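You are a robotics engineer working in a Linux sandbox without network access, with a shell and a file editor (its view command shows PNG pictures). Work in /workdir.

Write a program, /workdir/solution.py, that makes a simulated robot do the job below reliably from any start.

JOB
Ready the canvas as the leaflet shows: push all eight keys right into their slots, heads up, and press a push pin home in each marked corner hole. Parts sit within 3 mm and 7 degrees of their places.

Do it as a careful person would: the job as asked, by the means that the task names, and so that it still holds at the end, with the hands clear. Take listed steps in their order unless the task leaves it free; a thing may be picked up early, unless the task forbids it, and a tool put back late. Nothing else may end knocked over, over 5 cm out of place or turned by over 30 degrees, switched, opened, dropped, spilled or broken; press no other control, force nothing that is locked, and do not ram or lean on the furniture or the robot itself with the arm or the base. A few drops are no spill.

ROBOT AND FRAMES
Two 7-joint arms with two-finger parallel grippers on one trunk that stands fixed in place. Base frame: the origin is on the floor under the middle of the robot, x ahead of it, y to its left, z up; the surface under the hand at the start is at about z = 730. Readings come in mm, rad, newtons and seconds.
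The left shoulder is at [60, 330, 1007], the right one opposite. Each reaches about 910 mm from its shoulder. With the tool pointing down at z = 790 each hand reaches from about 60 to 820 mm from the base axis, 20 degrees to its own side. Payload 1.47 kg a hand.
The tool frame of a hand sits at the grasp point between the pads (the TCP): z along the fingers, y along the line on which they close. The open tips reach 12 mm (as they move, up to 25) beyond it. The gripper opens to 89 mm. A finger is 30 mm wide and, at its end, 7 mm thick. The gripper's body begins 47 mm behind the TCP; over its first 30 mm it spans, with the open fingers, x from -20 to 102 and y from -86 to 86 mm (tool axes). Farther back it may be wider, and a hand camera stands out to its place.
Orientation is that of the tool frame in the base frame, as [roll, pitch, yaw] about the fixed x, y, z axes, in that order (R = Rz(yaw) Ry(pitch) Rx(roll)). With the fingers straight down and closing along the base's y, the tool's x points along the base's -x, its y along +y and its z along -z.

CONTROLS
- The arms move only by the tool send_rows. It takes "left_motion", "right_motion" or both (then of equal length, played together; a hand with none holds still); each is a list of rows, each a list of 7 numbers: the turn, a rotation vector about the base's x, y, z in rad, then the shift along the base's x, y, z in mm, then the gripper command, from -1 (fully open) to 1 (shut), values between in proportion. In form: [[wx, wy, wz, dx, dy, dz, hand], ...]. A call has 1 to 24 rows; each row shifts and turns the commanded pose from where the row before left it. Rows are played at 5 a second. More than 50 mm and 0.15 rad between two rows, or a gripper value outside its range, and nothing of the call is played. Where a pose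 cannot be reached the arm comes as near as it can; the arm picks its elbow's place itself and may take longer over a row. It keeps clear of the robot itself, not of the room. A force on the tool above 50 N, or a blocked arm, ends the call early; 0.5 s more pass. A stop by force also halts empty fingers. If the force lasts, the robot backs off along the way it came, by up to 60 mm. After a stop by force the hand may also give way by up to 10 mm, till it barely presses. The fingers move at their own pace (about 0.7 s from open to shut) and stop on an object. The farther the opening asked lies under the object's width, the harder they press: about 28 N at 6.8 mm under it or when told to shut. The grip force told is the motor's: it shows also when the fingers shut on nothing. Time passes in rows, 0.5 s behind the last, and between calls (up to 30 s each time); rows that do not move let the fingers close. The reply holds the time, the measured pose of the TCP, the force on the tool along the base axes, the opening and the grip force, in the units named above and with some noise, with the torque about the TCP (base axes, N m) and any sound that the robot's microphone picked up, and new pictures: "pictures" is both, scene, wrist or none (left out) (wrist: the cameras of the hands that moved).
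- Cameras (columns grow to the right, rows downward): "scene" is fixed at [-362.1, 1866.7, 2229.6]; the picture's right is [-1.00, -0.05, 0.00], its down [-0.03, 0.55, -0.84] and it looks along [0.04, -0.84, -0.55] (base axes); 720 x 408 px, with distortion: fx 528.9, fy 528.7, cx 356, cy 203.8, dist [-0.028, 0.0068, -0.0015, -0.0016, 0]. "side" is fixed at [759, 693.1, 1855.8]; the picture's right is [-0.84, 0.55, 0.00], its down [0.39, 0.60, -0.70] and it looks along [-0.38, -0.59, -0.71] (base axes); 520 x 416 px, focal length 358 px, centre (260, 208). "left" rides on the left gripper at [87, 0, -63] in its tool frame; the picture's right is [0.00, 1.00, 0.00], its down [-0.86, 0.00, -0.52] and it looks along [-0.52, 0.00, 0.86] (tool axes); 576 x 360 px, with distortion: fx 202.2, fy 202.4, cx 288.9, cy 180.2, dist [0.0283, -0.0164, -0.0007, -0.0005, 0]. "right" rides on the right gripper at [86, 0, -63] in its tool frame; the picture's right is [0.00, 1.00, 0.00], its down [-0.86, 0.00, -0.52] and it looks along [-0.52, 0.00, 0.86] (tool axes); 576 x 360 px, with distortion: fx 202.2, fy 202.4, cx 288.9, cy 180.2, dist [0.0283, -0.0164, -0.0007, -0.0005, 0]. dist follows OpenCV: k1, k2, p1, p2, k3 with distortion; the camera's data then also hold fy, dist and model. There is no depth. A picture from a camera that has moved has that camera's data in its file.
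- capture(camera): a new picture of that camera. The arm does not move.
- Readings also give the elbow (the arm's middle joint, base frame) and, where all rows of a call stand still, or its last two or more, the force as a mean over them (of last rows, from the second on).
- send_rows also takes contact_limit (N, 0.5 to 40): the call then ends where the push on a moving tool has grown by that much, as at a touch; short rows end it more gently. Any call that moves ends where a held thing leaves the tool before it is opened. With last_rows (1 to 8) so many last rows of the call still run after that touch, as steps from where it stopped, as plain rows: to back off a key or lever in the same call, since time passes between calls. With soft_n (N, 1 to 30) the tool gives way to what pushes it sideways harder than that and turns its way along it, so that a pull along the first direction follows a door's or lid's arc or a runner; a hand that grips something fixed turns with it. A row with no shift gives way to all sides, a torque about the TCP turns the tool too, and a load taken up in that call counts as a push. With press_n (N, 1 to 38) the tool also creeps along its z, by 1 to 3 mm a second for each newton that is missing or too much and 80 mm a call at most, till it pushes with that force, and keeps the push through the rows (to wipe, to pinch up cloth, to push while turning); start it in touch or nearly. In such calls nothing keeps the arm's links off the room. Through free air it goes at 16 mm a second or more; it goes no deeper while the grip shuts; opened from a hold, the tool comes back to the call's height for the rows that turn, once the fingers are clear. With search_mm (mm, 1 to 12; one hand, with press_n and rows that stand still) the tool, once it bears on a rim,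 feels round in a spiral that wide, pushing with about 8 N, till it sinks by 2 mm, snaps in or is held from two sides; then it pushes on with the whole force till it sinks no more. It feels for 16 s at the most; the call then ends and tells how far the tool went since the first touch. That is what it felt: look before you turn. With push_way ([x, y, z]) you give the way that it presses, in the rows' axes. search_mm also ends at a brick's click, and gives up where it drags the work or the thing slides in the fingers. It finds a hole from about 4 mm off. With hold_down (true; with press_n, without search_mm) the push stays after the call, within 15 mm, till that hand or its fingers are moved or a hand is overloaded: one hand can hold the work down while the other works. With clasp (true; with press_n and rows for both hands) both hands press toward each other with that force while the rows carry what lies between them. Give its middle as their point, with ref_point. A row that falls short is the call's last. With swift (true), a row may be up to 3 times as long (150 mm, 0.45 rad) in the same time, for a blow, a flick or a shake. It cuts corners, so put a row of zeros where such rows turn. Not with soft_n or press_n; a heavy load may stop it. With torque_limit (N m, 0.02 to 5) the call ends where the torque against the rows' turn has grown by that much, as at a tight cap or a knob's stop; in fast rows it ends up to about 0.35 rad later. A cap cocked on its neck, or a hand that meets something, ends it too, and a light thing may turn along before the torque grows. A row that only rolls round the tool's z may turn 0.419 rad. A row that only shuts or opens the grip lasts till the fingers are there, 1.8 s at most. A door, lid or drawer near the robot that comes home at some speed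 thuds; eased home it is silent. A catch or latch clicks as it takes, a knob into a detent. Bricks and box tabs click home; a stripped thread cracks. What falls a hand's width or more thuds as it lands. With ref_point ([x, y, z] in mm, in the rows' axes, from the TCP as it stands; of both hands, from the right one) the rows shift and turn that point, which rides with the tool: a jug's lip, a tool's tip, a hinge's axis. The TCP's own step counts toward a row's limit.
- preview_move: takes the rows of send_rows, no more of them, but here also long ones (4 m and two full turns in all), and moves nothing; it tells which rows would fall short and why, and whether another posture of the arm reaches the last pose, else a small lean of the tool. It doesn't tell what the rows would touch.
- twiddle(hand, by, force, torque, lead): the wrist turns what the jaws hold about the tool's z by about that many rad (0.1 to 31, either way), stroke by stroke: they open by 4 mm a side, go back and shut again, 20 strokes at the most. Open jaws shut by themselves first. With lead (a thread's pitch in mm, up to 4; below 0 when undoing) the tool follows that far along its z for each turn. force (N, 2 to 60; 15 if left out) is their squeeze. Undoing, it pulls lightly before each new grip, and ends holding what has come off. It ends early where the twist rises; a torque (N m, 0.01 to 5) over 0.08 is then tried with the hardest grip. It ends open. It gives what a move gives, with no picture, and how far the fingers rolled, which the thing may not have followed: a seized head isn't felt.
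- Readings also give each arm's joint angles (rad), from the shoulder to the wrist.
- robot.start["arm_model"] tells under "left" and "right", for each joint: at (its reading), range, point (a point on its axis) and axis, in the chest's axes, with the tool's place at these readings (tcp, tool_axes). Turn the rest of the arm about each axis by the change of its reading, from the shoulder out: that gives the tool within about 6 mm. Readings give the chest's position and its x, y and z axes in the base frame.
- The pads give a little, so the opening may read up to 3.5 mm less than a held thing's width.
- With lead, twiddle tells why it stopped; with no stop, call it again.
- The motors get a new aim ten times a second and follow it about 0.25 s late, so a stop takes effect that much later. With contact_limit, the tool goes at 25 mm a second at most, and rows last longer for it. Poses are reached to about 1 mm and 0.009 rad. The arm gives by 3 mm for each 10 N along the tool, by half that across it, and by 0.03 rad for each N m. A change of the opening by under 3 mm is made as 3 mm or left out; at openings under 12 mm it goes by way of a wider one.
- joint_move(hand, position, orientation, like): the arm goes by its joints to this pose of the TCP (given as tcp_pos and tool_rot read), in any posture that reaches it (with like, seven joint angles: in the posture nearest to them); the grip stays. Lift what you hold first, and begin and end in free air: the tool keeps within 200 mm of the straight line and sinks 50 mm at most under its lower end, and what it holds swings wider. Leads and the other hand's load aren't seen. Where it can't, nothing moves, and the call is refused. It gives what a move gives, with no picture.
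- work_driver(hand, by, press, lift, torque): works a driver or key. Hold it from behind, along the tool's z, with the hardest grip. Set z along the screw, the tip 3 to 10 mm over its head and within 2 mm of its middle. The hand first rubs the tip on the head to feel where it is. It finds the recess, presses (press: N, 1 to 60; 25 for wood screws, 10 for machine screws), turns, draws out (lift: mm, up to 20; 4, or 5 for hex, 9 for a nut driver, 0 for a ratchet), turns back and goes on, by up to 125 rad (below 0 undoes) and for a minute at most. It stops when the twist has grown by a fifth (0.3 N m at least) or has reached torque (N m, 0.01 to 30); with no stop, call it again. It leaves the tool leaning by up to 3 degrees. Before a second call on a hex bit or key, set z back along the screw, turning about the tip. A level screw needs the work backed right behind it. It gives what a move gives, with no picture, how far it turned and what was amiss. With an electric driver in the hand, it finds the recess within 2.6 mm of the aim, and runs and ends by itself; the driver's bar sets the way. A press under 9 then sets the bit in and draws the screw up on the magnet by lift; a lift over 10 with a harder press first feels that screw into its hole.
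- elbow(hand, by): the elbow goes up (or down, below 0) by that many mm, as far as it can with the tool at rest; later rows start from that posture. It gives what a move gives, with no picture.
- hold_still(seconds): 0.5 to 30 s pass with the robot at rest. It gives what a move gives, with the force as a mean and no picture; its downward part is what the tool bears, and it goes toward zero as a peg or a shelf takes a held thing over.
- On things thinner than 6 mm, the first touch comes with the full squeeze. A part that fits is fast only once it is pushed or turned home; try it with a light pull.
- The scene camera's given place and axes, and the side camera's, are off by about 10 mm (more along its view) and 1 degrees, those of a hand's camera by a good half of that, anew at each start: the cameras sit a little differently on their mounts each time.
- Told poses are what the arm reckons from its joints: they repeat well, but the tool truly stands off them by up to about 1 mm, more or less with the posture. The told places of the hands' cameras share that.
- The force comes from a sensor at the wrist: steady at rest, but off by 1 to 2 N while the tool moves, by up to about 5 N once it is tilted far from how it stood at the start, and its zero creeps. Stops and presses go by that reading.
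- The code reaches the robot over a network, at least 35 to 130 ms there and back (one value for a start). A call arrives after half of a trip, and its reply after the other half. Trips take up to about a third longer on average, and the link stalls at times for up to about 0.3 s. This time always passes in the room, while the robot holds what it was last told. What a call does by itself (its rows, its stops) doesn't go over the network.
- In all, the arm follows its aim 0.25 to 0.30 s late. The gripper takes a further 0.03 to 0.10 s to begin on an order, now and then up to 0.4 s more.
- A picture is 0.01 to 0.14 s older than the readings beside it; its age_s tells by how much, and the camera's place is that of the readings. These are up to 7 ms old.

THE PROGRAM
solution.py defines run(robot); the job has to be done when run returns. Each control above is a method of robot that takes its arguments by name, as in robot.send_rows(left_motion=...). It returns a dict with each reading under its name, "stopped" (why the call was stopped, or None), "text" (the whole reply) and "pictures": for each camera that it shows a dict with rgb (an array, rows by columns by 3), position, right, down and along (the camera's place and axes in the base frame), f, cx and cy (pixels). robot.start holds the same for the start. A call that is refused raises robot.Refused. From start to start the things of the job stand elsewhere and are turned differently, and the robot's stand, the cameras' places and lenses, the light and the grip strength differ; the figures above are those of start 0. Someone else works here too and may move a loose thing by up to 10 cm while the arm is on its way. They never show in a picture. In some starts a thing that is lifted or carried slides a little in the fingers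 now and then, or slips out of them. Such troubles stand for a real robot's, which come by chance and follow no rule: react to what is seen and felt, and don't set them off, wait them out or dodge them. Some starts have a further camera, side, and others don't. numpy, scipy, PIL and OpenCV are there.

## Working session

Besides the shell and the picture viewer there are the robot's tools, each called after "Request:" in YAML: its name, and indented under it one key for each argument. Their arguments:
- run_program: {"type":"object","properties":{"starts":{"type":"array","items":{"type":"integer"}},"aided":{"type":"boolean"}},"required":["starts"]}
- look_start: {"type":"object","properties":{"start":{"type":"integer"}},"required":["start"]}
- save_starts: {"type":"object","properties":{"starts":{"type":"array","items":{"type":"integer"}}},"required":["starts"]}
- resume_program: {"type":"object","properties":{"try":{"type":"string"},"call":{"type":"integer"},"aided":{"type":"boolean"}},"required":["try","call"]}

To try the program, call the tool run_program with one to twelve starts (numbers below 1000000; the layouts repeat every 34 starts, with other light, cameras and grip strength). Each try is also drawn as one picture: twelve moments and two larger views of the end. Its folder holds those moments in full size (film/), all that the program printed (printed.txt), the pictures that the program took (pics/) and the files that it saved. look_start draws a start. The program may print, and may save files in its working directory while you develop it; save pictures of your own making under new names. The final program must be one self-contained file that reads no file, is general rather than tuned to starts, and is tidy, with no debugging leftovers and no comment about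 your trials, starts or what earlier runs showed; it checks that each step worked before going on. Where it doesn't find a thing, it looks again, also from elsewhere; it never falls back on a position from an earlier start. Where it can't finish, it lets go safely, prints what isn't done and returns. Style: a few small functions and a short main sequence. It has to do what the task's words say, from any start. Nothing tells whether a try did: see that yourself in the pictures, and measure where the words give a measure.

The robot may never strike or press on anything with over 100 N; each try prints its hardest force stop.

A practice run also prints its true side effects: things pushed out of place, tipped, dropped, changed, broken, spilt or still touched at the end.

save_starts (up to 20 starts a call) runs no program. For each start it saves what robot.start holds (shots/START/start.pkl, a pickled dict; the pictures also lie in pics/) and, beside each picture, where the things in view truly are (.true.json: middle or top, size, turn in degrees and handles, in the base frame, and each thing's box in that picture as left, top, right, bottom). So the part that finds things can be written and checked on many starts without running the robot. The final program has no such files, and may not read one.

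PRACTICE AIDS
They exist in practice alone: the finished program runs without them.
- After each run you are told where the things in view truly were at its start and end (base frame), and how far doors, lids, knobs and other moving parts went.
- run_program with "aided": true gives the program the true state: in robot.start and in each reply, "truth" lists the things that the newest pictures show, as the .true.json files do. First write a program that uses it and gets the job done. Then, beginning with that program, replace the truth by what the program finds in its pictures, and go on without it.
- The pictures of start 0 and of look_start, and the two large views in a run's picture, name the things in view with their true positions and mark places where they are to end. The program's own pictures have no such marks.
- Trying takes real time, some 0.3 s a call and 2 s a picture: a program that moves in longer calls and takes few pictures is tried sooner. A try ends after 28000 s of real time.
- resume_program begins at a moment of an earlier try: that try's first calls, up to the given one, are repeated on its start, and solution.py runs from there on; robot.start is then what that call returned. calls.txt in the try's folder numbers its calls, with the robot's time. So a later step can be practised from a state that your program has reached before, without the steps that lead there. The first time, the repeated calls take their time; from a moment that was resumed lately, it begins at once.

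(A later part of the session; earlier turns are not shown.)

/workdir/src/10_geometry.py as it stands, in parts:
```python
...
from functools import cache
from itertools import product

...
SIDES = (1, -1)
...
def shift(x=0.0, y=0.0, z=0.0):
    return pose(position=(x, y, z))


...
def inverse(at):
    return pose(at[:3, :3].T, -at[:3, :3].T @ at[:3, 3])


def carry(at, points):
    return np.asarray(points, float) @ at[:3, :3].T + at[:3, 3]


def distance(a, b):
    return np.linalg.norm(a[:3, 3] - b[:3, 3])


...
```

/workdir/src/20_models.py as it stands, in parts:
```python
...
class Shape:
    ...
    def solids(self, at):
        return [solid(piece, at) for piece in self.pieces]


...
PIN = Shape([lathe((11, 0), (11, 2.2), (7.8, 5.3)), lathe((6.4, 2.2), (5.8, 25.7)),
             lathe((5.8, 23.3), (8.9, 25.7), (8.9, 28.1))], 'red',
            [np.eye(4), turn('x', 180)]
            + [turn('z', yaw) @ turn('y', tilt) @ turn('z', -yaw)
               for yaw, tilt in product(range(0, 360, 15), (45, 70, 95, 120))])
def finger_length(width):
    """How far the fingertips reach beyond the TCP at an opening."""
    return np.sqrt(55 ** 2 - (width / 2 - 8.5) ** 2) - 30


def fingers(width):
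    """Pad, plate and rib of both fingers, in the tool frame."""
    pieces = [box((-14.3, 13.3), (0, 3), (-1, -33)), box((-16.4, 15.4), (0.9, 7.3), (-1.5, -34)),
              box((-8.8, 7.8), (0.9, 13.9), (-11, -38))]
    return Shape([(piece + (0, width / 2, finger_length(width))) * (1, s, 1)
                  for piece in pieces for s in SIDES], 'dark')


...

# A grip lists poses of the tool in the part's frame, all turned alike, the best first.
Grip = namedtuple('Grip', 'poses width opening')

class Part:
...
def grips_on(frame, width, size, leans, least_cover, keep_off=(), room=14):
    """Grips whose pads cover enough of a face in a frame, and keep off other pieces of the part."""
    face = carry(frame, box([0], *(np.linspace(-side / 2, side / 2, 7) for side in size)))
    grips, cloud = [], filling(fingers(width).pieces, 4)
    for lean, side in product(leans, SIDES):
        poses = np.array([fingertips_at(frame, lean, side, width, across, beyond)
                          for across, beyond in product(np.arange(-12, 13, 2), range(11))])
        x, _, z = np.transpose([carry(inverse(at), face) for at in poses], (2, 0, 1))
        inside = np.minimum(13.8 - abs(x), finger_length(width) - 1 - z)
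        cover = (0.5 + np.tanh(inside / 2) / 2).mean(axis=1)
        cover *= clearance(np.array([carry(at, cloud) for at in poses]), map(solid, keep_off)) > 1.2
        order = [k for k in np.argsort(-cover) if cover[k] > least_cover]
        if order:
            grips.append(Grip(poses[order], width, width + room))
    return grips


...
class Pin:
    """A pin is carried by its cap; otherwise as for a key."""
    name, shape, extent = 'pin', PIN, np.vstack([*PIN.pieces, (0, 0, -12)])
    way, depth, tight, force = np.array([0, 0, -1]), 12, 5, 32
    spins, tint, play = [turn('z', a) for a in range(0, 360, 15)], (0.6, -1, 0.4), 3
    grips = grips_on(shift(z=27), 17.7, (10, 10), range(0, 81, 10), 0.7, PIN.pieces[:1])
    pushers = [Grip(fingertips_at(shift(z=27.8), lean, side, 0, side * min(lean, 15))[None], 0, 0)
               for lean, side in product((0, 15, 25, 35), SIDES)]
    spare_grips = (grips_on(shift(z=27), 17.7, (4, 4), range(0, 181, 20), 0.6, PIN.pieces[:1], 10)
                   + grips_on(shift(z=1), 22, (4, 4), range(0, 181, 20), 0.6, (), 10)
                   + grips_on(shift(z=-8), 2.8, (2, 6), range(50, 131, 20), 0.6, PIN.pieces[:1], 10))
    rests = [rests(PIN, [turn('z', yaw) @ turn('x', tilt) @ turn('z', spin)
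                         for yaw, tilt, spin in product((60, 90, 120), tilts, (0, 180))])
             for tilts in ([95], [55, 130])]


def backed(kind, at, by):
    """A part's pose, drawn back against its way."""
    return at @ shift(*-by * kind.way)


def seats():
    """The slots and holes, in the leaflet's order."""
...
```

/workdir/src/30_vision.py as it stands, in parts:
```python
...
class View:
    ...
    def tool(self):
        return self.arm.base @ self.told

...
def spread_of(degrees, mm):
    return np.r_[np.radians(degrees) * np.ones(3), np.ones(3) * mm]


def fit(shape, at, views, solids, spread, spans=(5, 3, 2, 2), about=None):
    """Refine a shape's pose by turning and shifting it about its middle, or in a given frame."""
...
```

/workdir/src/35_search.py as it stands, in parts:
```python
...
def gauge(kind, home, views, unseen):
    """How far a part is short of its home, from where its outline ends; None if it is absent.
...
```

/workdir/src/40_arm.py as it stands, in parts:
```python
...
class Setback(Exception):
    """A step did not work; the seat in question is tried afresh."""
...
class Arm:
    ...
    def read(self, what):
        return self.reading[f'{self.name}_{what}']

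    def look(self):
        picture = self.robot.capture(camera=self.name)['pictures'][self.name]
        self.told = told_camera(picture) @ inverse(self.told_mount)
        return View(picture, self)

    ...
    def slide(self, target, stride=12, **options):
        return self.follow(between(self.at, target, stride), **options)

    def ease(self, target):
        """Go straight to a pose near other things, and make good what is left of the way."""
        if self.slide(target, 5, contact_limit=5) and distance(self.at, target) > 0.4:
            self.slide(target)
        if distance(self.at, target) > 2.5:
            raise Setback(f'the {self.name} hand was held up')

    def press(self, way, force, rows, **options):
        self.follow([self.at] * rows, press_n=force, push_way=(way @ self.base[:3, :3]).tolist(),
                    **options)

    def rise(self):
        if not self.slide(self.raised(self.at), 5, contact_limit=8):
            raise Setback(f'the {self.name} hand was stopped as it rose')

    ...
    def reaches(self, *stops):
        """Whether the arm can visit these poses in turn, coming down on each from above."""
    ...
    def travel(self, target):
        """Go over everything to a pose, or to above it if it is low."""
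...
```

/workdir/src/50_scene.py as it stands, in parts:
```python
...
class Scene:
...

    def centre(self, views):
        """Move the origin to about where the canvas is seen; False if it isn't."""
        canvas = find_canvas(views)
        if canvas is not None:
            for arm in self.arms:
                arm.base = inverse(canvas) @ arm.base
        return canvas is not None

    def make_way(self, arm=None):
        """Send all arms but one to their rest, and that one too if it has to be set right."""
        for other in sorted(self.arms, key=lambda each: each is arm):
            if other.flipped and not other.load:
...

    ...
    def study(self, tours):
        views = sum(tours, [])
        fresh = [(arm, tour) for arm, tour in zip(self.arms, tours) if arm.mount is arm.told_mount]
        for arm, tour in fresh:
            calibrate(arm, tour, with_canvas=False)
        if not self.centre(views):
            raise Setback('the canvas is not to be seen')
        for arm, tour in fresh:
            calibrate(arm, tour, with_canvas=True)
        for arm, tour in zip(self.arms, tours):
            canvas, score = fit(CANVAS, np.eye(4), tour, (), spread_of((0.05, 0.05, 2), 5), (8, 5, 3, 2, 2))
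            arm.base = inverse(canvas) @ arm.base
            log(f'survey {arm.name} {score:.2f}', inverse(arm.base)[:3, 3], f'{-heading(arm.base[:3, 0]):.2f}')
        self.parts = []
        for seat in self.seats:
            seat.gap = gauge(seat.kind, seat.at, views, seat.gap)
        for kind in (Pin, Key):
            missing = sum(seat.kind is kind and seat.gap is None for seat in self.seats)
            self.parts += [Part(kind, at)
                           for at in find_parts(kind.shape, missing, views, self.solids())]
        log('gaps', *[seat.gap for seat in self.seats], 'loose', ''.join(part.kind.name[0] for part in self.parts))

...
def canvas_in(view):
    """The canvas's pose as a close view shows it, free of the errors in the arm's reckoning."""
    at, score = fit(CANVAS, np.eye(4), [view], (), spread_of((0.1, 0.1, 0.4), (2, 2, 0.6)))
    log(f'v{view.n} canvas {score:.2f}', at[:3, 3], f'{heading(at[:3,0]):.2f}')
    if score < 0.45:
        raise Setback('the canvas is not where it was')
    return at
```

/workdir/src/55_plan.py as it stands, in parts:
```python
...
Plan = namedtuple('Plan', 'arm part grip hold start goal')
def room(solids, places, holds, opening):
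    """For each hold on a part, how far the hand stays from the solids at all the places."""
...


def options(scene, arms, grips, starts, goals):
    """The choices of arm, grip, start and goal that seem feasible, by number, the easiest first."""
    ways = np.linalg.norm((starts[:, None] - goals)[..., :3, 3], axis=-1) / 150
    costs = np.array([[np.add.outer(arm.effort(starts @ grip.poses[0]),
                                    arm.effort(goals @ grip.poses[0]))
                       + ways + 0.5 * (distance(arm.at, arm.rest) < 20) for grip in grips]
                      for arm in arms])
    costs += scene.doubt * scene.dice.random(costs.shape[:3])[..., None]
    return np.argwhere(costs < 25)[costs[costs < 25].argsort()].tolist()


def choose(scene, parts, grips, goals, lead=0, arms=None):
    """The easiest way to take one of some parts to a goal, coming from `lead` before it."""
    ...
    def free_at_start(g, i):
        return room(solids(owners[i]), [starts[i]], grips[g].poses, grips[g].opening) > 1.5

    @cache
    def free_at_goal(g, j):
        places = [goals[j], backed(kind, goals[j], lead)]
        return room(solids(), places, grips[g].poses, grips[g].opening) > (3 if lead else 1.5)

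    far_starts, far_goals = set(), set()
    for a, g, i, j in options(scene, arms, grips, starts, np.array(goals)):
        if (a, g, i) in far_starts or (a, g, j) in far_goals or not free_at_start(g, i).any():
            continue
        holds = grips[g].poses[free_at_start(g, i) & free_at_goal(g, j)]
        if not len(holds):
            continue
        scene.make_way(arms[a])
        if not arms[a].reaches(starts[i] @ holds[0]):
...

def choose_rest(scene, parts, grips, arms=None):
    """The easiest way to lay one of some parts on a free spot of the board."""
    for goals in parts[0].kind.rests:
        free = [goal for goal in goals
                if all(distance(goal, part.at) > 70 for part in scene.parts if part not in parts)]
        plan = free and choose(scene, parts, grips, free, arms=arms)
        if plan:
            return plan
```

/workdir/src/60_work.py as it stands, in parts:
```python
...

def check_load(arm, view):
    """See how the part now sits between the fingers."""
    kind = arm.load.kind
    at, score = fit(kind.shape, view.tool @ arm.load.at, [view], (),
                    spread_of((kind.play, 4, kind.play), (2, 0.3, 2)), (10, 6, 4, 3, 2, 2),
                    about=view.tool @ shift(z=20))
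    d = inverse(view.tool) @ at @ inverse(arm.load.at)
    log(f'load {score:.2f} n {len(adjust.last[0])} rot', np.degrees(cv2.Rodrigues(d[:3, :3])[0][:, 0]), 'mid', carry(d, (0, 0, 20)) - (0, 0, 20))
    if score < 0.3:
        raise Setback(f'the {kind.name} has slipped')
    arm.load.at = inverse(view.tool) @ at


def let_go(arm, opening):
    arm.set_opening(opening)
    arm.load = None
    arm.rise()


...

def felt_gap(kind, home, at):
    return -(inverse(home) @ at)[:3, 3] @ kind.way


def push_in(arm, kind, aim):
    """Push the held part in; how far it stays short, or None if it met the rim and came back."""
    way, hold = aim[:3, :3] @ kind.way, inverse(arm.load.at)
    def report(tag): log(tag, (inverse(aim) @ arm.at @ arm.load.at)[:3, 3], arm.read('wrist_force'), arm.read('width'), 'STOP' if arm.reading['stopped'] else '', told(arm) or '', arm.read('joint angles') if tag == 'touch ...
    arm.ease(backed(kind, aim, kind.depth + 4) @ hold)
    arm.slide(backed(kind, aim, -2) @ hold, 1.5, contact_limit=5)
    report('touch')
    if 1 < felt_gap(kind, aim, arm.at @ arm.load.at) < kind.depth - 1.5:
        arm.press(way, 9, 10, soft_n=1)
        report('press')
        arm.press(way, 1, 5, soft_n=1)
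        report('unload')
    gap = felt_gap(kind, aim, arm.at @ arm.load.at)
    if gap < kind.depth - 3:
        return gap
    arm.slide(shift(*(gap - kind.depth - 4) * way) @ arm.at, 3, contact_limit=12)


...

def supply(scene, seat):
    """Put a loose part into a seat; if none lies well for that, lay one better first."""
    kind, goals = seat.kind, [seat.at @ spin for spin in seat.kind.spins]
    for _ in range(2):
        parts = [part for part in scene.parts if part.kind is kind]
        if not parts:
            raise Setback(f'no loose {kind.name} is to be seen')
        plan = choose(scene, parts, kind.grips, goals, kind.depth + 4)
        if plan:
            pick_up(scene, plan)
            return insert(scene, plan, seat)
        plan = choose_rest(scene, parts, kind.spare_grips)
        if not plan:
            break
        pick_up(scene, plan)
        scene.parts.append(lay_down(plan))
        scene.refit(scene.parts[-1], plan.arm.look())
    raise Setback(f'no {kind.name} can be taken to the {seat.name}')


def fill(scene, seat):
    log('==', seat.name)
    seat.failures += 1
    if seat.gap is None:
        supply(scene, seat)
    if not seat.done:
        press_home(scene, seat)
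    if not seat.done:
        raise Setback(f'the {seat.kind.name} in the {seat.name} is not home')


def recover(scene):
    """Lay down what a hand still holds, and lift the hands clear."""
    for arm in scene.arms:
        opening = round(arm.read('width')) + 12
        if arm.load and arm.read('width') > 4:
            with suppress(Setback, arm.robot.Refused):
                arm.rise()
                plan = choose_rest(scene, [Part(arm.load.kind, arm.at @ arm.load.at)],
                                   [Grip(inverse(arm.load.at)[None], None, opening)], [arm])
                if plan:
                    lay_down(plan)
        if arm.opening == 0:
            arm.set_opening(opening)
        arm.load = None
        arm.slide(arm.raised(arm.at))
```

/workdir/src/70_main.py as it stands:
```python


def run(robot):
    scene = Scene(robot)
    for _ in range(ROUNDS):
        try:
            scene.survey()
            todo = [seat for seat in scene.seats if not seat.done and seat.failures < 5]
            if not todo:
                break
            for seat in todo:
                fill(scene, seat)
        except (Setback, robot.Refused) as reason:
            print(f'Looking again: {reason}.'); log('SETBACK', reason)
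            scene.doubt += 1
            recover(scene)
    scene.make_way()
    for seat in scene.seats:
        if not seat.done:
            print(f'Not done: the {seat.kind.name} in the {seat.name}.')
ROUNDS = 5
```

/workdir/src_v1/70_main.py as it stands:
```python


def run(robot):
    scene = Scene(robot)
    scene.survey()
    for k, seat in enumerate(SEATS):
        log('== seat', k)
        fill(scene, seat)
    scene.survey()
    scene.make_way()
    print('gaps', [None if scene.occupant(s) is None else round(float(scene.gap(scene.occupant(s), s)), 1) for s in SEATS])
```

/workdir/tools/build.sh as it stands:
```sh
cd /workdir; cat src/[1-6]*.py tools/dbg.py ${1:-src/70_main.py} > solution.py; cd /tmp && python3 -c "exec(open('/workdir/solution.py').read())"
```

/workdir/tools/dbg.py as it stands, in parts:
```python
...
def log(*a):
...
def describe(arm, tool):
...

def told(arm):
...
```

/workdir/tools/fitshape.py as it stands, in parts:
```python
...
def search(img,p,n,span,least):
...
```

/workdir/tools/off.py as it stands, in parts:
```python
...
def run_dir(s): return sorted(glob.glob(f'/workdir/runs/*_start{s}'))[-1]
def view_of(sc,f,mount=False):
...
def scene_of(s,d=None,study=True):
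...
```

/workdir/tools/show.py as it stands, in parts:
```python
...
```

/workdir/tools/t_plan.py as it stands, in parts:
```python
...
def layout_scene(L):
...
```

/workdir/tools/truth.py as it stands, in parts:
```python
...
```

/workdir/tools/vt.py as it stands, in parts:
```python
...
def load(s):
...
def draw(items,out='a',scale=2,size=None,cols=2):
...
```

```bash
cd /workdir; cat > /tmp/t.py <<'E'
exec(open('/workdir/tools/off.py').read())
import re
class Fix(View):
    camera=None
def freeze(v):
    f=Fix.__new__(Fix); vars(f).update(vars(v)); f.camera=v.camera; return f
its=[]
for s in (132,70,81,90):
    d=run_dir(s); sc=scene_of(s,d,False); L=open(d+'/log.txt').read().split('\n')
    for i,l in enumerate(L):
        if ' load ' not in l: continue
        n=int(re.search(r' v(\d+) ',L[i-1]).group(1)); v=view_of(sc,f'{d}/v{n:03}.pkl',True)
        k=Key if v.d['load'][0]=='key' else Pin
        if k is Pin: continue
        ld=v.d['load'][1]; about=v.tool@shift(z=20); out=[]
        for sp in ((4,2),(15,6)):
            at,score=fit(k.shape,v.tool@ld,[v],(),spread_of((k.play,sp[0],k.play),(sp[1],.3,sp[1])),(10,6,4,3,2,2),about=about)
            D=inverse(v.tool)@at@inverse(ld); out.append('%.2f %5.1f %s'%(score,np.degrees(cv2.Rodrigues(D[:3,:3])[0][1,0]),(carry(D,(0,0,20))-(0,0,20))[::2].round(1)))
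            if (s,n) in ((132,15),(90,21),(70,30)) or (score<.56 and len(its)<6): its.append((freeze(v),[(k.shape,at)]))
        print(s,n,*out,sep=' | ')
draw(its[:6],scale=4,size=(700,300))
E
python3 /tmp/t.py
```

```text
132 | 9 | 1.00  -0.2 [-0.7 -0.1] | 1.00  -0.1 [-0.8  0. ]
132 | 12 | 1.00   0.8 [-0.2  0.5] | 1.00   1.0 [-0.3  0.5]
132 | 15 | 0.82   5.1 [ 1.6 -2.6] | 0.84   6.1 [ 2.2 -3.4]
132 | 28 | 1.00   0.3 [-0.8  0.2] | 1.00   0.5 [-1.   0.4]
132 | 31 | 1.00   0.5 [-0.   0.7] | 1.00   0.5 [-0.2  0.9]
132 | 34 | 0.71  -2.3 [-1.3  0.1] | 0.72  -3.0 [-1.3  0.2]
132 | 37 | 0.97  -0.2 [-1.3 -0.5] | 0.94   0.5 [-1.6 -0.6]
132 | 40 | 0.94  -0.7 [-0.3 -0.2] | 0.94  -0.8 [-0.3 -0.2]
132 | 43 | 0.90  -0.6 [-0.8  0.3] | 0.91  -0.5 [-0.9  0.4]
70 | 9 | 1.00   1.8 [0.4 0.3] | 1.00   2.1 [0.4 0.4]
70 | 12 | 1.00   1.3 [1.1 0.4] | 1.00   1.8 [1.2 0.2]
70 | 23 | 1.00  -0.4 [-0.1  0.1] | 1.00  -0.4 [-0.1  0.1]
70 | 26 | 1.00   0.3 [0.2 0.5] | 1.00   0.2 [0.2 0.6]
70 | 29 | 0.61   0.8 [2.3 0.7] | 0.61   0.5 [2.5 0.6]
70 | 32 | 1.00   0.3 [0.4 0.2] | 1.00   0.3 [0.4 0.1]
70 | 43 | 0.66  -1.2 [1.5 1.1] | 0.66  -2.2 [1.8 1.1]
70 | 46 | 0.98   1.2 [0.5 0.7] | 0.98   2.0 [0.3 0.7]
81 | 9 | 1.00   1.1 [0.3 0.5] | 1.00   1.4 [0.2 0.7]
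81 | 12 | 1.00   1.2 [0.9 0.3] | 1.00   1.5 [0.9 0.1]
81 | 15 | 1.00  -1.3 [0.7 0.2] | 1.00  -1.8 [0.9 0. ]
81 | 18 | 1.00   0.2 [-0.5  0.6] | 1.00   0.2 [-0.7  0.7]
81 | 23 | 0.91  -2.1 [-0.1 -0.1] | 0.92  -2.7 [ 0.1 -0.3]
81 | 26 | 0.96  -0.0 [0.6 0.8] | 0.95  -0.6 [0.7 1. ]
81 | 29 | 0.89  -2.1 [0.6 0.8] | 0.89  -3.0 [0.8 0.7]
81 | 32 | 1.00  -1.0 [0.6 0.1] | 1.00  -1.8 [0.8 0.2]
90 | 9 | 1.00   1.0 [-1.3  0.6] | 1.00   1.6 [-1.6  0.9]
90 | 12 | 1.00   1.5 [-0.1  0.5] | 1.00   2.4 [-0.3  0.5]
90 | 15 | 1.00   1.3 [-0.7  0.5] | 1.00   1.7 [-0.9  0.6]
90 | 18 | 1.00   0.2 [-1.   0.6] | 1.00   0.3 [-1.3  0.8]
90 | 21 | 0.54  -1.3 [1.1 0.8] | 0.54  -1.9 [1.3 0.8]
90 | 24 | 1.00  -0.0 [-1.9 -0.1] | 1.00   0.5 [-2.3  0.1]
90 | 35 | 0.64  -0.3 [1.7 1.2] | 0.65  -0.8 [1.8 1.2]
90 | 38 | 0.94   0.4 [0.2 0.4] | 0.94   0.4 [0.2 0.4]
```

View /workdir/view/a.png

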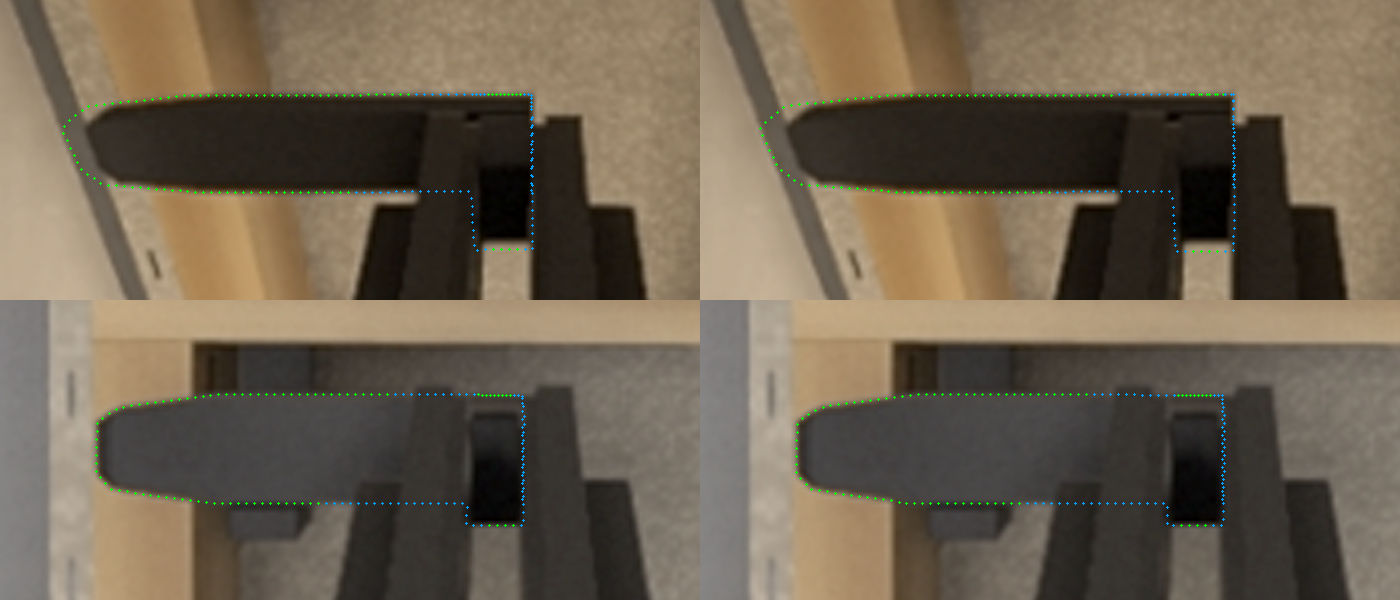

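```bash
cd /workdir; cat > tools/ed.py <<'E'
def sub(f,a,b):
    f='/workdir/src/'+[x for x in __import__('os').listdir('/workdir/src') if x.startswith(str(f))][0]
    s=open(f).read(); assert s.count(a)==1,(f,a,s.count(a)); open(f,'w').write(s.replace(a,b))
def cut(f,a,b,new):
    f='/workdir/src/'+[x for x in __import__('os').listdir('/workdir/src') if x.startswith(str(f))][0]
    s=open(f).read(); i=s.index(a); j=s.index(b,i) if b else len(s); open(f,'w').write(s[:i]+new+s[j:])
E
python3 - <<'E'
exec(open('/workdir/tools/ed.py').read())
sub(20,"in product((0, 15, 25, 35), SIDES)]","in product((0, 32), SIDES)]")
sub(20,"range(50, 131, 20), 0.6,","range(50, 131, 20), 0.8,")
cut(60,"def check_load","def let_go",'''def check_load(arm, view):
    """See how the part now sits between the fingers."""
    kind = arm.load.kind
    spread = spread_of((kind.play, 4, kind.play), (2, 0.3, 2))
    fits = [fit(kind.shape, view.tool @ arm.load.at, [view], (), spread * (1 + slip / 5),
                (*range(slip, 0, -3), 3, 2, 2), about=view.tool @ shift(z=20))
            for slip in (0, 6, 15)]
    at, score = max(fits, key=lambda each: each[1] + 0.05 * (each is fits[0]))
    d = inverse(view.tool) @ at @ inverse(arm.load.at)
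    log(f'load {score:.2f} rot', np.degrees(cv2.Rodrigues(d[:3, :3])[0][:, 0]), 'mid', carry(d, (0, 0, 20)) - (0, 0, 20), *[int(100 * f[1]) for f in fits])
    if score < 0.3:
        raise Setback(f'the {kind.name} has slipped')
    arm.load.at = inverse(view.tool) @ at


''')
cut(60,"def felt_gap","def supply",'''def felt_gap(arm, kind, home):
    """How far the tool is short of its pose `home`, along a kind's way."""
    return (home.tool - arm.at)[:3, 3] @ home.way


def push_in(arm, kind, aim):
    """Push the held part toward an aim, and on if it gets past the rim; how far it stays short."""
    way, goal = aim[:3, :3] @ kind.way, aim @ inverse(arm.load.at)
    def report(tag): log(tag, (inverse(aim) @ arm.at @ arm.load.at)[:3, 3], arm.read('wrist_force'), arm.read('width'), 'STOP' if arm.reading['stopped'] else '', told(arm) or '')
    arm.ease(shift(*-(kind.depth + 4) * way) @ goal)
    arm.slide(shift(*2 * way) @ goal, 1.5, contact_limit=5)
    report('touch')
    if 1 < arm.short_of(goal, way) < kind.depth - 1.5:
        arm.press(way, 9, 10, soft_n=1)
        report('press')
        arm.press(way, 1, 5, soft_n=1)
        report('unload')
    return arm.short_of(goal, way)


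def feel_in(arm, kind, home, radius):
    """Try the held part at its home and then round about; its gap once it is in, else None."""
    across = np.roll(kind.way, 1), np.roll(kind.way, 2)
    angles = np.radians([270, 90, 210, 30, 330, 150])
    for aside in np.vstack([(0, 0), radius * np.c_[np.cos(angles), np.sin(angles)]]) @ across:
        gap = push_in(arm, kind, home @ shift(*aside))
        if gap < kind.tight + 3:
            return gap
        home = backed(kind, home, np.clip(gap - kind.depth, 0, 4))
        back = max(kind.depth - gap, 0) + 5
        arm.slide(shift(*-back * home[:3, :3] @ kind.way) @ arm.at, 3, contact_limit=12)


def insert(scene, plan, seat):
    """Bring the held part before its seat as a close view shows the two, and set it in."""
    arm, kind, lead = plan.arm, seat.kind, seat.kind.depth + 4
    for radius in (1.5, 2.5, 3.5):
        arm.travel(backed(kind, plan.goal, lead) @ inverse(arm.load.at))
        view = arm.look()
        home = canvas_in(view) @ plan.goal
        check_load(arm, view)
        hold, places = inverse(arm.load.at), [backed(kind, plan.goal, by) for by in (lead, 2)]
        if room(scene.solids(), places, [hold], plan.grip.opening)[0] < 0.5:
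            raise Setback(f'the {kind.name} has slipped too far')
        arm.travel(backed(kind, home, lead) @ hold)
        gap = feel_in(arm, kind, home, radius)
        if gap is not None:
            seat.gap = max(gap, kind.tight)
            return let_go(arm, plan.grip.opening)
        arm.rise()
    raise Setback(f'the {kind.name} does not go in')


def press_home(scene, seat):
    """Press a part the rest of its way with shut fingers, giving way to all sides."""
    kind, gap, seat.gap = seat.kind, seat.gap, None
    ready = backed(kind, seat.at, gap + 6)
    plan = choose(scene, [Part(kind, ready)], kind.pushers, [seat.at @ spin for spin in kind.spins])
    seat.gap = gap
    if not plan:
        raise Setback(f'the {kind.name} in the {seat.name} cannot be pressed')
    arm, way = plan.arm, seat.at[:3, :3] @ kind.way
    arm.opening = 0
    arm.travel(plan.start @ plan.hold)
    start = canvas_in(arm.look()) @ plan.start @ plan.hold
    goal = shift(*(gap + 6) * way) @ start
    arm.travel(start)
    arm.ease(start)
    if arm.slide(shift(*5 * way) @ goal, 1.5, contact_limit=4):
        seat.gap = None
        raise Setback(f'there is no {kind.name} in the {seat.name}')
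    def report(tag): log(tag, (inverse(goal @ inverse(plan.hold)) @ arm.at @ inverse(plan.hold))[:3, 3], (arm.at - goal)[:3, 3], arm.read('wrist_force'), arm.reading['stopped'] and 'STOP' or '', told(arm) or '')
    report('met')
    arm.press(way, kind.force, 12, soft_n=2)
    report('pressed')
    seat.gap = max(0, (goal @ inverse(plan.hold) - arm.at @ inverse(plan.hold))[:3, 3] @ way)
    arm.slide(shift(*-(5 + 0.7 * kind.force) * way) @ arm.at, 4)
    report('back')
    arm.rise()


''')
cut(60,"def felt_gap","def push_in","")
sub(40,"    def press(self,",'''    def short_of(self, goal, way):
        return (goal - self.at)[:3, 3] @ way

    def press(self,''')
cut(60,"def fill","def recover",'''def fill(scene, seat):
    log('==', seat.name)
    seat.failures += 1
    if seat.gap is None:
        supply(scene, seat)
    for _ in range(2):
        if not seat.done:
            press_home(scene, seat)
    if not seat.done:
        raise Setback(f'the {seat.kind.name} in the {seat.name} is not home')


''')
sub(50,"            seat.gap = gauge(seat.kind, seat.at, views, seat.gap)\n",'''            seen = gauge(seat.kind, seat.at, views, seat.gap)
            notes.append(f'{seen}/{100 * gauge.last[2]:.0f}/{gauge.last[3]}')
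            if None in (seen, seat.gap) or abs(seen - seat.gap) > 2.5:
                seat.gap = seen
''')
sub(50,"        self.parts = []\n","        self.parts, notes = [], []\n")
sub(50,"*[seat.gap for seat in self.seats]","*notes")
sub(50,"if score < 0.45:","if score < 0.25:")
sub(50,"    def centre(self",'''    def next_step(self):
        """The seats left to do in the first of the leaflet's steps that is not finished."""
        left = [seat for seat in self.seats if not seat.done and seat.failures < 6]
        return [seat for seat in left if self.seats.index(seat) // 4 == self.seats.index(left[0]) // 4]

    def centre(self''')
sub(70,'''            todo = [seat for seat in scene.seats if not seat.done and seat.failures < 5]
''','''            todo = scene.next_step()
''')
sub(70,"ROUNDS = 5","ROUNDS = 9")
E
bash tools/build.sh; python3 tools/t_plan.py 2 22 2>&1 | grep  "PLAN.* 2.8 \|NO PL" | cut -c1-170
cat > /tmp/t.py <<'E'
exec(open('/workdir/tools/off.py').read())
import re
for s in (132,70,81,90):
    d=run_dir(s); sc=scene_of(s,d,False); L=open(d+'/log.txt').read().split('\n')
    for i,l in enumerate(L):
        if ' load ' not in l: continue
        n=int(re.search(r' v(\d+) ',L[i-1]).group(1)); v=view_of(sc,f'{d}/v{n:03}.pkl',True)
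        k=Key if v.d['load'][0]=='key' else Pin
        v.arm.load=Part(k,v.d['load'][1]); got=[]; log=lambda *a:got.append(a); check_load(v.arm,v)
        if max(got[0][-2:])>got[0][-3]+5 or (s,n)==(132,15): print(s,n,k.name,*got[0])
E
python3 /tmp/t.py
```

```text
  NO PLAN
    0 PLAN right pin 2.8 [-200.  -86.   -7.] lean 18@-147 camz 0.3 w 9 r 380 -> [-113. -235.   -6.] lean 15@180 camz 0.3 w -16 r 410
132 15 key load 1.00 rot [ 0.31 -0.16 -0.3 ] mid [-0.94 -0.02  0.35] 100 100 88
81 54 pin load 1.00 rot [ -1.15 -15.11   0.86] mid [-0.39 -0.11  0.2 ] 68 68 100
81 66 pin load 1.00 rot [1.56 0.8  4.92] mid [-1.5  -0.01 -0.81] 90 100 100
```

```bash
cd /workdir; cat > /tmp/t.py <<'E'
import sys; sys.argv=sys.argv[:1]
exec(open('/workdir/tools/t_plan.py').read())
sc,C=layout_scene(2); p=[p for p in sc.parts if p.kind is Pin and abs(p.at[0,3]+141)<3][0]; print(p.at)
d=run_dir(70); s2=scene_of(70,d,False)
for g in grips_on(shift(z=-8), 2.8, (2, 6), range(50, 131, 20), 0.5, PIN.pieces[:1], 10):
    best=None
    for sp in Pin.spins:
        t=p.at@sp@g.poses[0]
        if abs(t[2,1])>.2 or t[2,2]>0: continue
        r=room(sc.solids(p),[p.at@sp],g.poses,g.opening)
        for k in range(len(r)):
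            if r[k]>1.5:
                n=carry(inverse(g.poses[k]),[(0,0,-3),(0,0,-12)]); print(round(t[2,0],2),round(t[2,1],2),k,len(r),round(r[k],1),'needle x',n[:,0].round(1),'below pad end',(finger_length(2.8)-1-n[:,2]).round(1)); break
E
python3 /tmp/t.py; python3 tools/show.py 70 2.4 83 >/dev/null; python3 - <<'E'
import cv2
a=cv2.imread('/workdir/view/a.png'); f=cv2.imread('/workdir/runs/014_start70/film.png'); print(a.shape,f.shape)
E
ls runs/014_start70/film; tail -12 runs/014_start70/calls.txt
```

```text
[[   0.46    0.44    0.77 -140.5 ]
 [   0.6     0.49   -0.63  107.84]
 [  -0.66    0.75   -0.04  -24.68]
 [   0.      0.      0.      1.  ]]
-0.04 0.2 10 18 2.1 needle x [17.  8.] below pad end [6. 6.]
-0.04 -0.06 8 18 1.9 needle x [17.  8.] below pad end [8. 8.]
0.04 -0.2 12 18 1.5 needle x [-17.  -8.] below pad end [5. 5.]
0.04 0.06 8 18 1.5 needle x [-17.  -8.] below pad end [6. 6.]
-0.3 0.06 9 10 1.6 needle x [-16.7  -8.2] below pad end [-0.7  2.4]
(864, 2764, 3) (1000, 1280, 3)
00_0s.png
01_33s.png
02_79s.png
03_103s.png
04_133s.png
05_195s.png
06_248s.png
07_349s.png
08_429s.png
09_535s.png
10_732s.png
11_811s.png
551 795.3 s send_rows
552 795.4 s capture
553 795.6 s preview_move
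554 796.8 s send_rows
555 800.9 s send_rows
556 801.8 s send_rows
557 803.1 s send_rows
558 803.9 s send_rows
559 805.0 s send_rows
560 807.1 s send_rows
561 807.2 s preview_move
562 811.3 s send_rows
```

```bash
cd /workdir; python3 - <<'E'
exec(open('/workdir/tools/ed.py').read())
sub(20,'''# A grip lists poses of the tool in the part's frame, all turned alike, the best first.
Grip = namedtuple('Grip', 'poses width opening')''','''# A grip lists poses of the tool in the part's frame, all turned alike, the least risky first.
Grip = namedtuple('Grip', 'poses width opening risks', defaults=[np.zeros(99)])''')
sub(20,"Grip(poses[order], width, width + room))","Grip(poses[order], width, width + room, 10 * (1 - cover[order])))")
sub(20,"2.8, (2, 6), range(50, 131, 20), 0.8,","2.8, (5, 6), range(50, 131, 20), 0.6,")
sub(10,"from itertools","from heapq import heappop, heappush\nfrom itertools")
sub(55,'''    """The choices of arm, grip, start and goal that seem feasible, by number, the easiest first."""''','''    """The cost and numbers of each feasible choice of arm, grip, start and goal, easiest first."""''')
sub(55,"+ ways + 0.5 * (distance(arm.at, arm.rest) < 20) for grip in grips]","+ ways + grip.risks[0] + 0.5 * (distance(arm.at, arm.rest) < 20)\n                       for grip in grips]")
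sub(55,"    return np.argwhere(costs < 25)[costs[costs < 25].argsort()].tolist()","    return sorted(zip(costs[costs < 30].tolist(), np.argwhere(costs < 30).tolist()))")
cut(55,"    far_starts, far_goals = set(), set()","def choose_rest",'''    def clear_options():
        queue = options(scene, arms, grips, starts, np.array(goals))
        while queue:
            cost, (a, g, i, j, *k) = heappop(queue)
            if k:
                yield a, g, i, j, grips[g].poses[k[0]]
            elif free_at_start(g, i).any():
                for k in np.flatnonzero(free_at_start(g, i) & free_at_goal(g, j))[:1]:
                    heappush(queue, (cost + grips[g].risks[k] - grips[g].risks[0], [a, g, i, j, k]))

    far_starts, far_goals = set(), set()
    for a, g, i, j, hold in clear_options():
        if (a, g, i) in far_starts or (a, g, j) in far_goals:
            continue
        scene.make_way(arms[a])
        if not arms[a].reaches(starts[i] @ hold):
            far_starts.add((a, g, i)); log('   no start', describe(arms[a], starts[i] @ hold), arms[a].why[20:130])
        elif not arms[a].reaches(starts[i] @ hold, goals[j] @ hold):
            far_goals.add((a, g, j)); log('   no goal', describe(arms[a], goals[j] @ hold), arms[a].why[20:130])
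        else:
            log('PLAN', arms[a].name, kind.name, grips[g].width, describe(arms[a], starts[i] @ hold), '->', describe(arms[a], goals[j] @ hold), 'risk %.1f' % grips[g].risks[abs(grips[g].poses - hold).sum((1, 2)).argmin()])
            return Plan(arms[a], owners[i], grips[g], hold, starts[i], goals[j])
        if len(far_starts) + len(far_goals) > 40:
            break


''')
E
bash tools/build.sh; python3 tools/t_plan.py 2 22 18 13 2>&1 | cut -c1-150
```

```text
[14, 68, 18, 42] 1484 [73, 73, 75, 75, 72, 61, 52, 50, 47, 12, 34, 51, 63, 51, 35, 16]
== layout 2 [630. -30. 777.]
    0 PLAN left key 8 [-133.  242.   -6.] lean 0@-11 camz -0.0 w 11 r 455 -> [29. 78.  9.] lean 0@180 camz 0.0 w 115 r 663 risk 2.3
    0 PLAN left key 8 [-71. 242.  -6.] lean 0@-138 camz 0.0 w 18 r 513 -> [-30.  76.   9.] lean 0@-0 camz 0.0 w -62 r 611 risk 3.0
    0 PLAN right key 8 [-131. -228.   -7.] lean 1@-89 camz 0.0 w 86 r 444 -> [ 30. -78.   9.] lean 0@0 camz 0.0 w -110 r 640 risk 2.3
    0 PLAN right key 8 [ -68. -242.   -7.] lean 2@-7 camz -0.0 w -9 r 511 -> [-30. -76.   9.] lean 0@180 camz 0.0 w 67 r 585 risk 3.0
    0 PLAN right key 8 [ -29. -243.   -6.] lean 31@-177 camz 0.5 w -4 r 419 -> [48. 55. 17.] lean 30@180 camz 0.5 w -36 r 608 risk 6.0
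    0 PLAN right key 8 [  38. -242.   -5.] lean 10@179 camz 0.2 w -8 r 568 -> [-54.  55.  18.] lean 10@180 camz 0.2 w -37 r 592 risk 3.9
    0 PLAN left key 8 [-28. 242.  -5.] lean 31@176 camz 0.5 w 11 r 430 -> [ 48. -55.  17.] lean 30@180 camz 0.5 w 40 r 645 risk 6.0
    0 PLAN left key 8 [ 35. 242.  -5.] lean 12@-178 camz 0.2 w 17 r 567 -> [-54. -55.  18.] lean 10@180 camz 0.2 w 41 r 630 risk 3.9
    0 PLAN left pin 17.7 [-159.   32.   21.] lean 20@149 camz 0.3 w 8 r 444 -> [ 82. 113.  41.] lean 20@165 camz 0.3 w 7 r 614 risk 0.0
    0 PLAN left pin 17.7 [-156.  -28.   21.] lean 10@132 camz 0.2 w -4 r 527 -> [-89. 113.  42.] lean 10@150 camz 0.2 w -3 r 501 risk 0.0
    0 PLAN right pin 17.7 [-191. -158.   -7.] lean 18@-17 camz -0.3 w -41 r 468 -> [  69. -102.   33.] lean 50@150 camz 0.8 w -62 r 559 risk 1.6
  RESTAGE pin [(array([-141.,  108.,  -25.]), array([ 0.77, -0.63, -0.04]))]
    0 PLAN left pin 2.8 [-156.  119.   -9.] lean 4@-97 camz -0.0 w -7 r 486 -> [-106.  226.   -8.] lean 5@30 camz -0.1 w 44 r 498 risk 2.7
    0 PLAN left pin 17.7 [-64. 250.  -8.] lean 15@30 camz -0.3 w 38 r 567 -> [-106. -112.   28.] lean 80@180 camz 1.0 w 65 r 545 risk 1.0
  3.8s
== layout 22 [630.  21. 778.]
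    0 PLAN left key 8 [-173.  229.   -7.] lean 1@142 camz 0.0 w -72 r 402 -> [29. 78.  9.] lean 0@180 camz 0.0 w 111 r 643 risk 2.3
    0 PLAN left key 8 [-70. 242.  -7.] lean 1@-35 camz -0.0 w 13 r 508 -> [-30.  76.   9.] lean 0@-0 camz 0.0 w -67 r 589 risk 3.0
    0 PLAN right key 8 [-134. -242.   -8.] lean 1@-24 camz -0.0 w -11 r 453 -> [ 30. -78.   9.] lean 0@0 camz 0.0 w -114 r 660 risk 2.3
    0 PLAN right key 8 [ -69. -242.   -7.] lean 0@-44 camz -0.0 w -14 r 515 -> [-30. -76.   9.] lean 0@180 camz 0.0 w 63 r 607 risk 3.0
    0 PLAN right key 8 [ -29. -242.   -6.] lean 31@-177 camz 0.5 w -11 r 428 -> [48. 55. 17.] lean 30@180 camz 0.5 w -39 r 640 risk 6.0
    0 PLAN right key 8 [  37. -242.   -5.] lean 11@179 camz 0.2 w -13 r 573 -> [-54.  55.  18.] lean 10@180 camz 0.2 w -40 r 624 risk 3.9
    0 PLAN left key 8 [-28. 242.  -5.] lean 31@176 camz 0.5 w 4 r 418 -> [ 48. -55.  17.] lean 30@180 camz 0.5 w 37 r 614 risk 6.0
    0 PLAN left key 8 [ 36. 242.  -5.] lean 11@-175 camz 0.2 w 12 r 563 -> [-54. -55.  18.] lean 10@180 camz 0.2 w 38 r 598 risk 3.9
    0 PLAN left pin 17.7 [-159.  -27.   20.] lean 19@144 camz 0.3 w 3 r 450 -> [ 82. 113.  41.] lean 20@165 camz 0.3 w 2 r 598 risk 0.0
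    0 PLAN left pin 17.7 [-217.   31.  -18.] lean 59@-169 camz 0.9 w 71 r 369 -> [-91. 130.  35.] lean 50@105 camz -0.8 w 105 r 431 risk 1.1
  RESTAGE pin [(array([-173.,  131.,  -25.]), array([ 0.71,  0.7 , -0.09])), (array([-182.,  -70.,  -25.]), array([ 0.72,  0.69, -0.05]))]
    0 PLAN left pin 22 [-168.  135.   -9.] lean 6@-101 camz 0.1 w 71 r 444 -> [-84. 235.  -8.] lean 5@180 camz 0.1 w 9 r 470 risk 0.0
    0 PLAN left pin 17.7 [-58. 235.  -6.] lean 25@0 camz -0.4 w 7 r 621 -> [ 81. -92.  30.] lean 70@105 camz 0.9 w -58 r 627 risk 2.4
  RESTAGE pin [(array([-182.,  -70.,  -25.]), array([ 0.72,  0.69, -0.05]))]
    0 PLAN right pin 2.8 [-195.  -82.   -9.] lean 4@97 camz -0.0 w 7 r 471 -> [-104. -227.   -8.] lean 5@-30 camz -0.1 w -43 r 498 risk 0.8
    0 PLAN right pin 17.7 [ -64. -250.   -8.] lean 15@-30 camz -0.3 w -37 r 567 -> [-105. -107.   28.] lean 80@165 camz 1.0 w -68 r 414 risk 1.0
  7.4s
== layout 18 [681. -30. 776.]
    0 PLAN left key 8 [-133.  242.   -6.] lean 0@-33 camz -0.0 w 10 r 504 -> [29. 78.  9.] lean 0@180 camz 0.0 w 113 r 709 risk 2.3
    0 PLAN left key 8 [-70. 243.  -6.] lean 1@48 camz -0.0 w 16 r 566 -> [-30.  76.   9.] lean 0@-0 camz 0.0 w -64 r 656 risk 3.0
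    0 PLAN right key 8 [-166. -245.   -7.] lean 2@20 camz -0.0 w 15 r 465 -> [ 30. -78.   9.] lean 0@0 camz 0.0 w -109 r 688 risk 2.3
    0 PLAN right key 8 [ -68. -243.   -7.] lean 1@-6 camz -0.0 w -8 r 560 -> [-30. -76.   9.] lean 0@180 camz 0.0 w 69 r 633 risk 3.0
    0 PLAN right key 8 [ -29. -243.   -5.] lean 31@-176 camz 0.5 w -3 r 468 -> [48. 55. 17.] lean 30@180 camz 0.5 w -33 r 651 risk 6.0
    0 PLAN right key 8 [  38. -243.   -4.] lean 10@179 camz 0.2 w -7 r 617 -> [-54.  55.  18.] lean 10@180 camz 0.2 w -34 r 633 risk 3.9
    0 PLAN left key 8 [-28. 244.  -5.] lean 31@173 camz 0.5 w 8 r 478 -> [ 48. -55.  17.] lean 30@180 camz 0.5 w 37 r 685 risk 6.0
    0 PLAN left key 8 [ 35. 243.  -4.] lean 11@-178 camz 0.2 w 15 r 619 -> [-54. -55.  18.] lean 10@180 camz 0.2 w 38 r 668 risk 3.9
    0 PLAN left pin 17.7 [-159.  -81.   20.] lean 20@132 camz 0.3 w -4 r 555 -> [ 82. 113.  41.] lean 20@165 camz 0.3 w 5 r 661 risk 0.0
    0 PLAN left pin 17.7 [-191.   50.   -9.] lean 8@13 camz -0.1 w 54 r 552 -> [-91. 128.  36.] lean 60@105 camz 0.9 w -72 r 481 risk 1.0
  RESTAGE pin [(array([-194.,  -34.,  -26.]), array([-0.63, -0.58, -0.51])), (array([-227.,  108.,  -36.]), array([ 0.84,  0.54, -0.05]))]
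    0 PLAN left pin 22 [-226.  109.  -20.] lean 7@-151 camz 0.1 w 69 r 454 -> [-88. 235.  -9.] lean 5@180 camz 0.1 w 14 r 526 risk 0.0
    0 PLAN left pin 17.7 [-58. 235.  -8.] lean 15@0 camz -0.3 w 11 r 639 -> [  67. -112.   30.] lean 80@180 camz 1.0 w 47 r 667 risk 1.7
  RESTAGE pin [(array([-194.,  -34.,  -26.]), array([-0.63, -0.58, -0.51]))]
    0 PLAN left pin 22 [-199.  -39.   -8.] lean 1@-160 camz -0.0 w -94 r 578 -> [-91. 236.  -6.] lean 25@150 camz 0.4 w -21 r 445 risk 0.1
    0 PLAN left pin 17.7 [-64. 220.  -8.] lean 15@-30 camz -0.3 w -14 r 636 -> [-105. -117.   28.] lean 80@-165 camz 1.0 w 77 r 629 risk 1.0
  5.9s
== layout 13 [480. 121. 777.]
    0 PLAN left key 8 [-133.  242.   -7.] lean 1@155 camz 0.0 w -11 r 286 -> [29. 78.  9.] lean 0@180 camz 0.0 w 106 r 469 risk 2.3
    0 PLAN left key 8 [-70. 242.  -7.] lean 0@-36 camz -0.0 w -0 r 353 -> [-30.  76.   9.] lean 0@-0 camz 0.0 w -71 r 414 risk 3.0
    0 PLAN left key 8 [ -82. -242.   -7.] lean 1@-42 camz -0.0 w 51 r 566 -> [ 30. -78.   9.] lean 0@0 camz 0.0 w -57 r 534 risk 2.3
    0 PLAN right key 8 [-120. -242.   -7.] lean 1@-12 camz -0.0 w -31 r 369 -> [-30. -76.   9.] lean 0@180 camz 0.0 w 46 r 541 risk 3.0
    0 PLAN left key 8 [ -22. -242.   -5.] lean 10@1 camz -0.2 w 49 r 630 -> [54. 55. 18.] lean 10@0 camz -0.2 w 17 r 541 risk 3.9
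    0 PLAN left key 8 [  38. -242.   -5.] lean 10@-178 camz 0.2 w 46 r 613 -> [-54.  55.  18.] lean 10@180 camz 0.2 w 25 r 359 risk 3.9
    0 PLAN left key 8 [-21. 242.  -4.] lean 9@-5 camz -0.1 w -8 r 437 -> [ 54. -55.  18.] lean 10@0 camz -0.2 w 27 r 582 risk 3.9
    0 PLAN left key 8 [ 36. 242.  -4.] lean 10@-175 camz 0.2 w 1 r 414 -> [-54. -55.  18.] lean 10@180 camz 0.2 w 39 r 418 risk 3.9
    0 PLAN left pin 17.7 [-157.   31.   21.] lean 10@153 camz 0.2 w 6 r 278 -> [ 84. 113.  42.] lean 10@165 camz 0.2 w -5 r 474 risk 0.0
    0 PLAN left pin 17.7 [-156.  -29.   21.] lean 10@138 camz 0.2 w 3 r 316 -> [-89. 113.  42.] lean 10@165 camz 0.2 w 1 r 307 risk 0.0
    0 PLAN left pin 17.7 [-225.  148.  -18.] lean 14@112 camz -0.2 w 94 r 173 -> [  67. -117.   31.] lean 80@-165 camz 1.0 w 72 r 489 risk 2.4
  RESTAGE pin [(array([-213.,  -81.,  -19.]), array([-0.01,  0.  , -1.  ]))]
    0 PLAN right pin 22 [-230.  -87.  -11.] lean 40@-160 camz -0.6 w 117 r 317 -> [ -97. -235.   -6.] lean 45@180 camz 0.7 w -56 r 269 risk 0.2
    0 PLAN right pin 17.7 [ -60. -235.   -8.] lean 15@0 camz -0.3 w -27 r 475 -> [ -86. -131.   28.] lean 80@-90 camz 1.0 w 77 r 377 risk 1.0
  3.5s
```

```bash
cd /workdir; sed -i 's/10 \* (1 - cover\[order\])/7 * (1 - cover[order])/' src/20_models.py; bash tools/build.sh
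```

```text
(no output)
```

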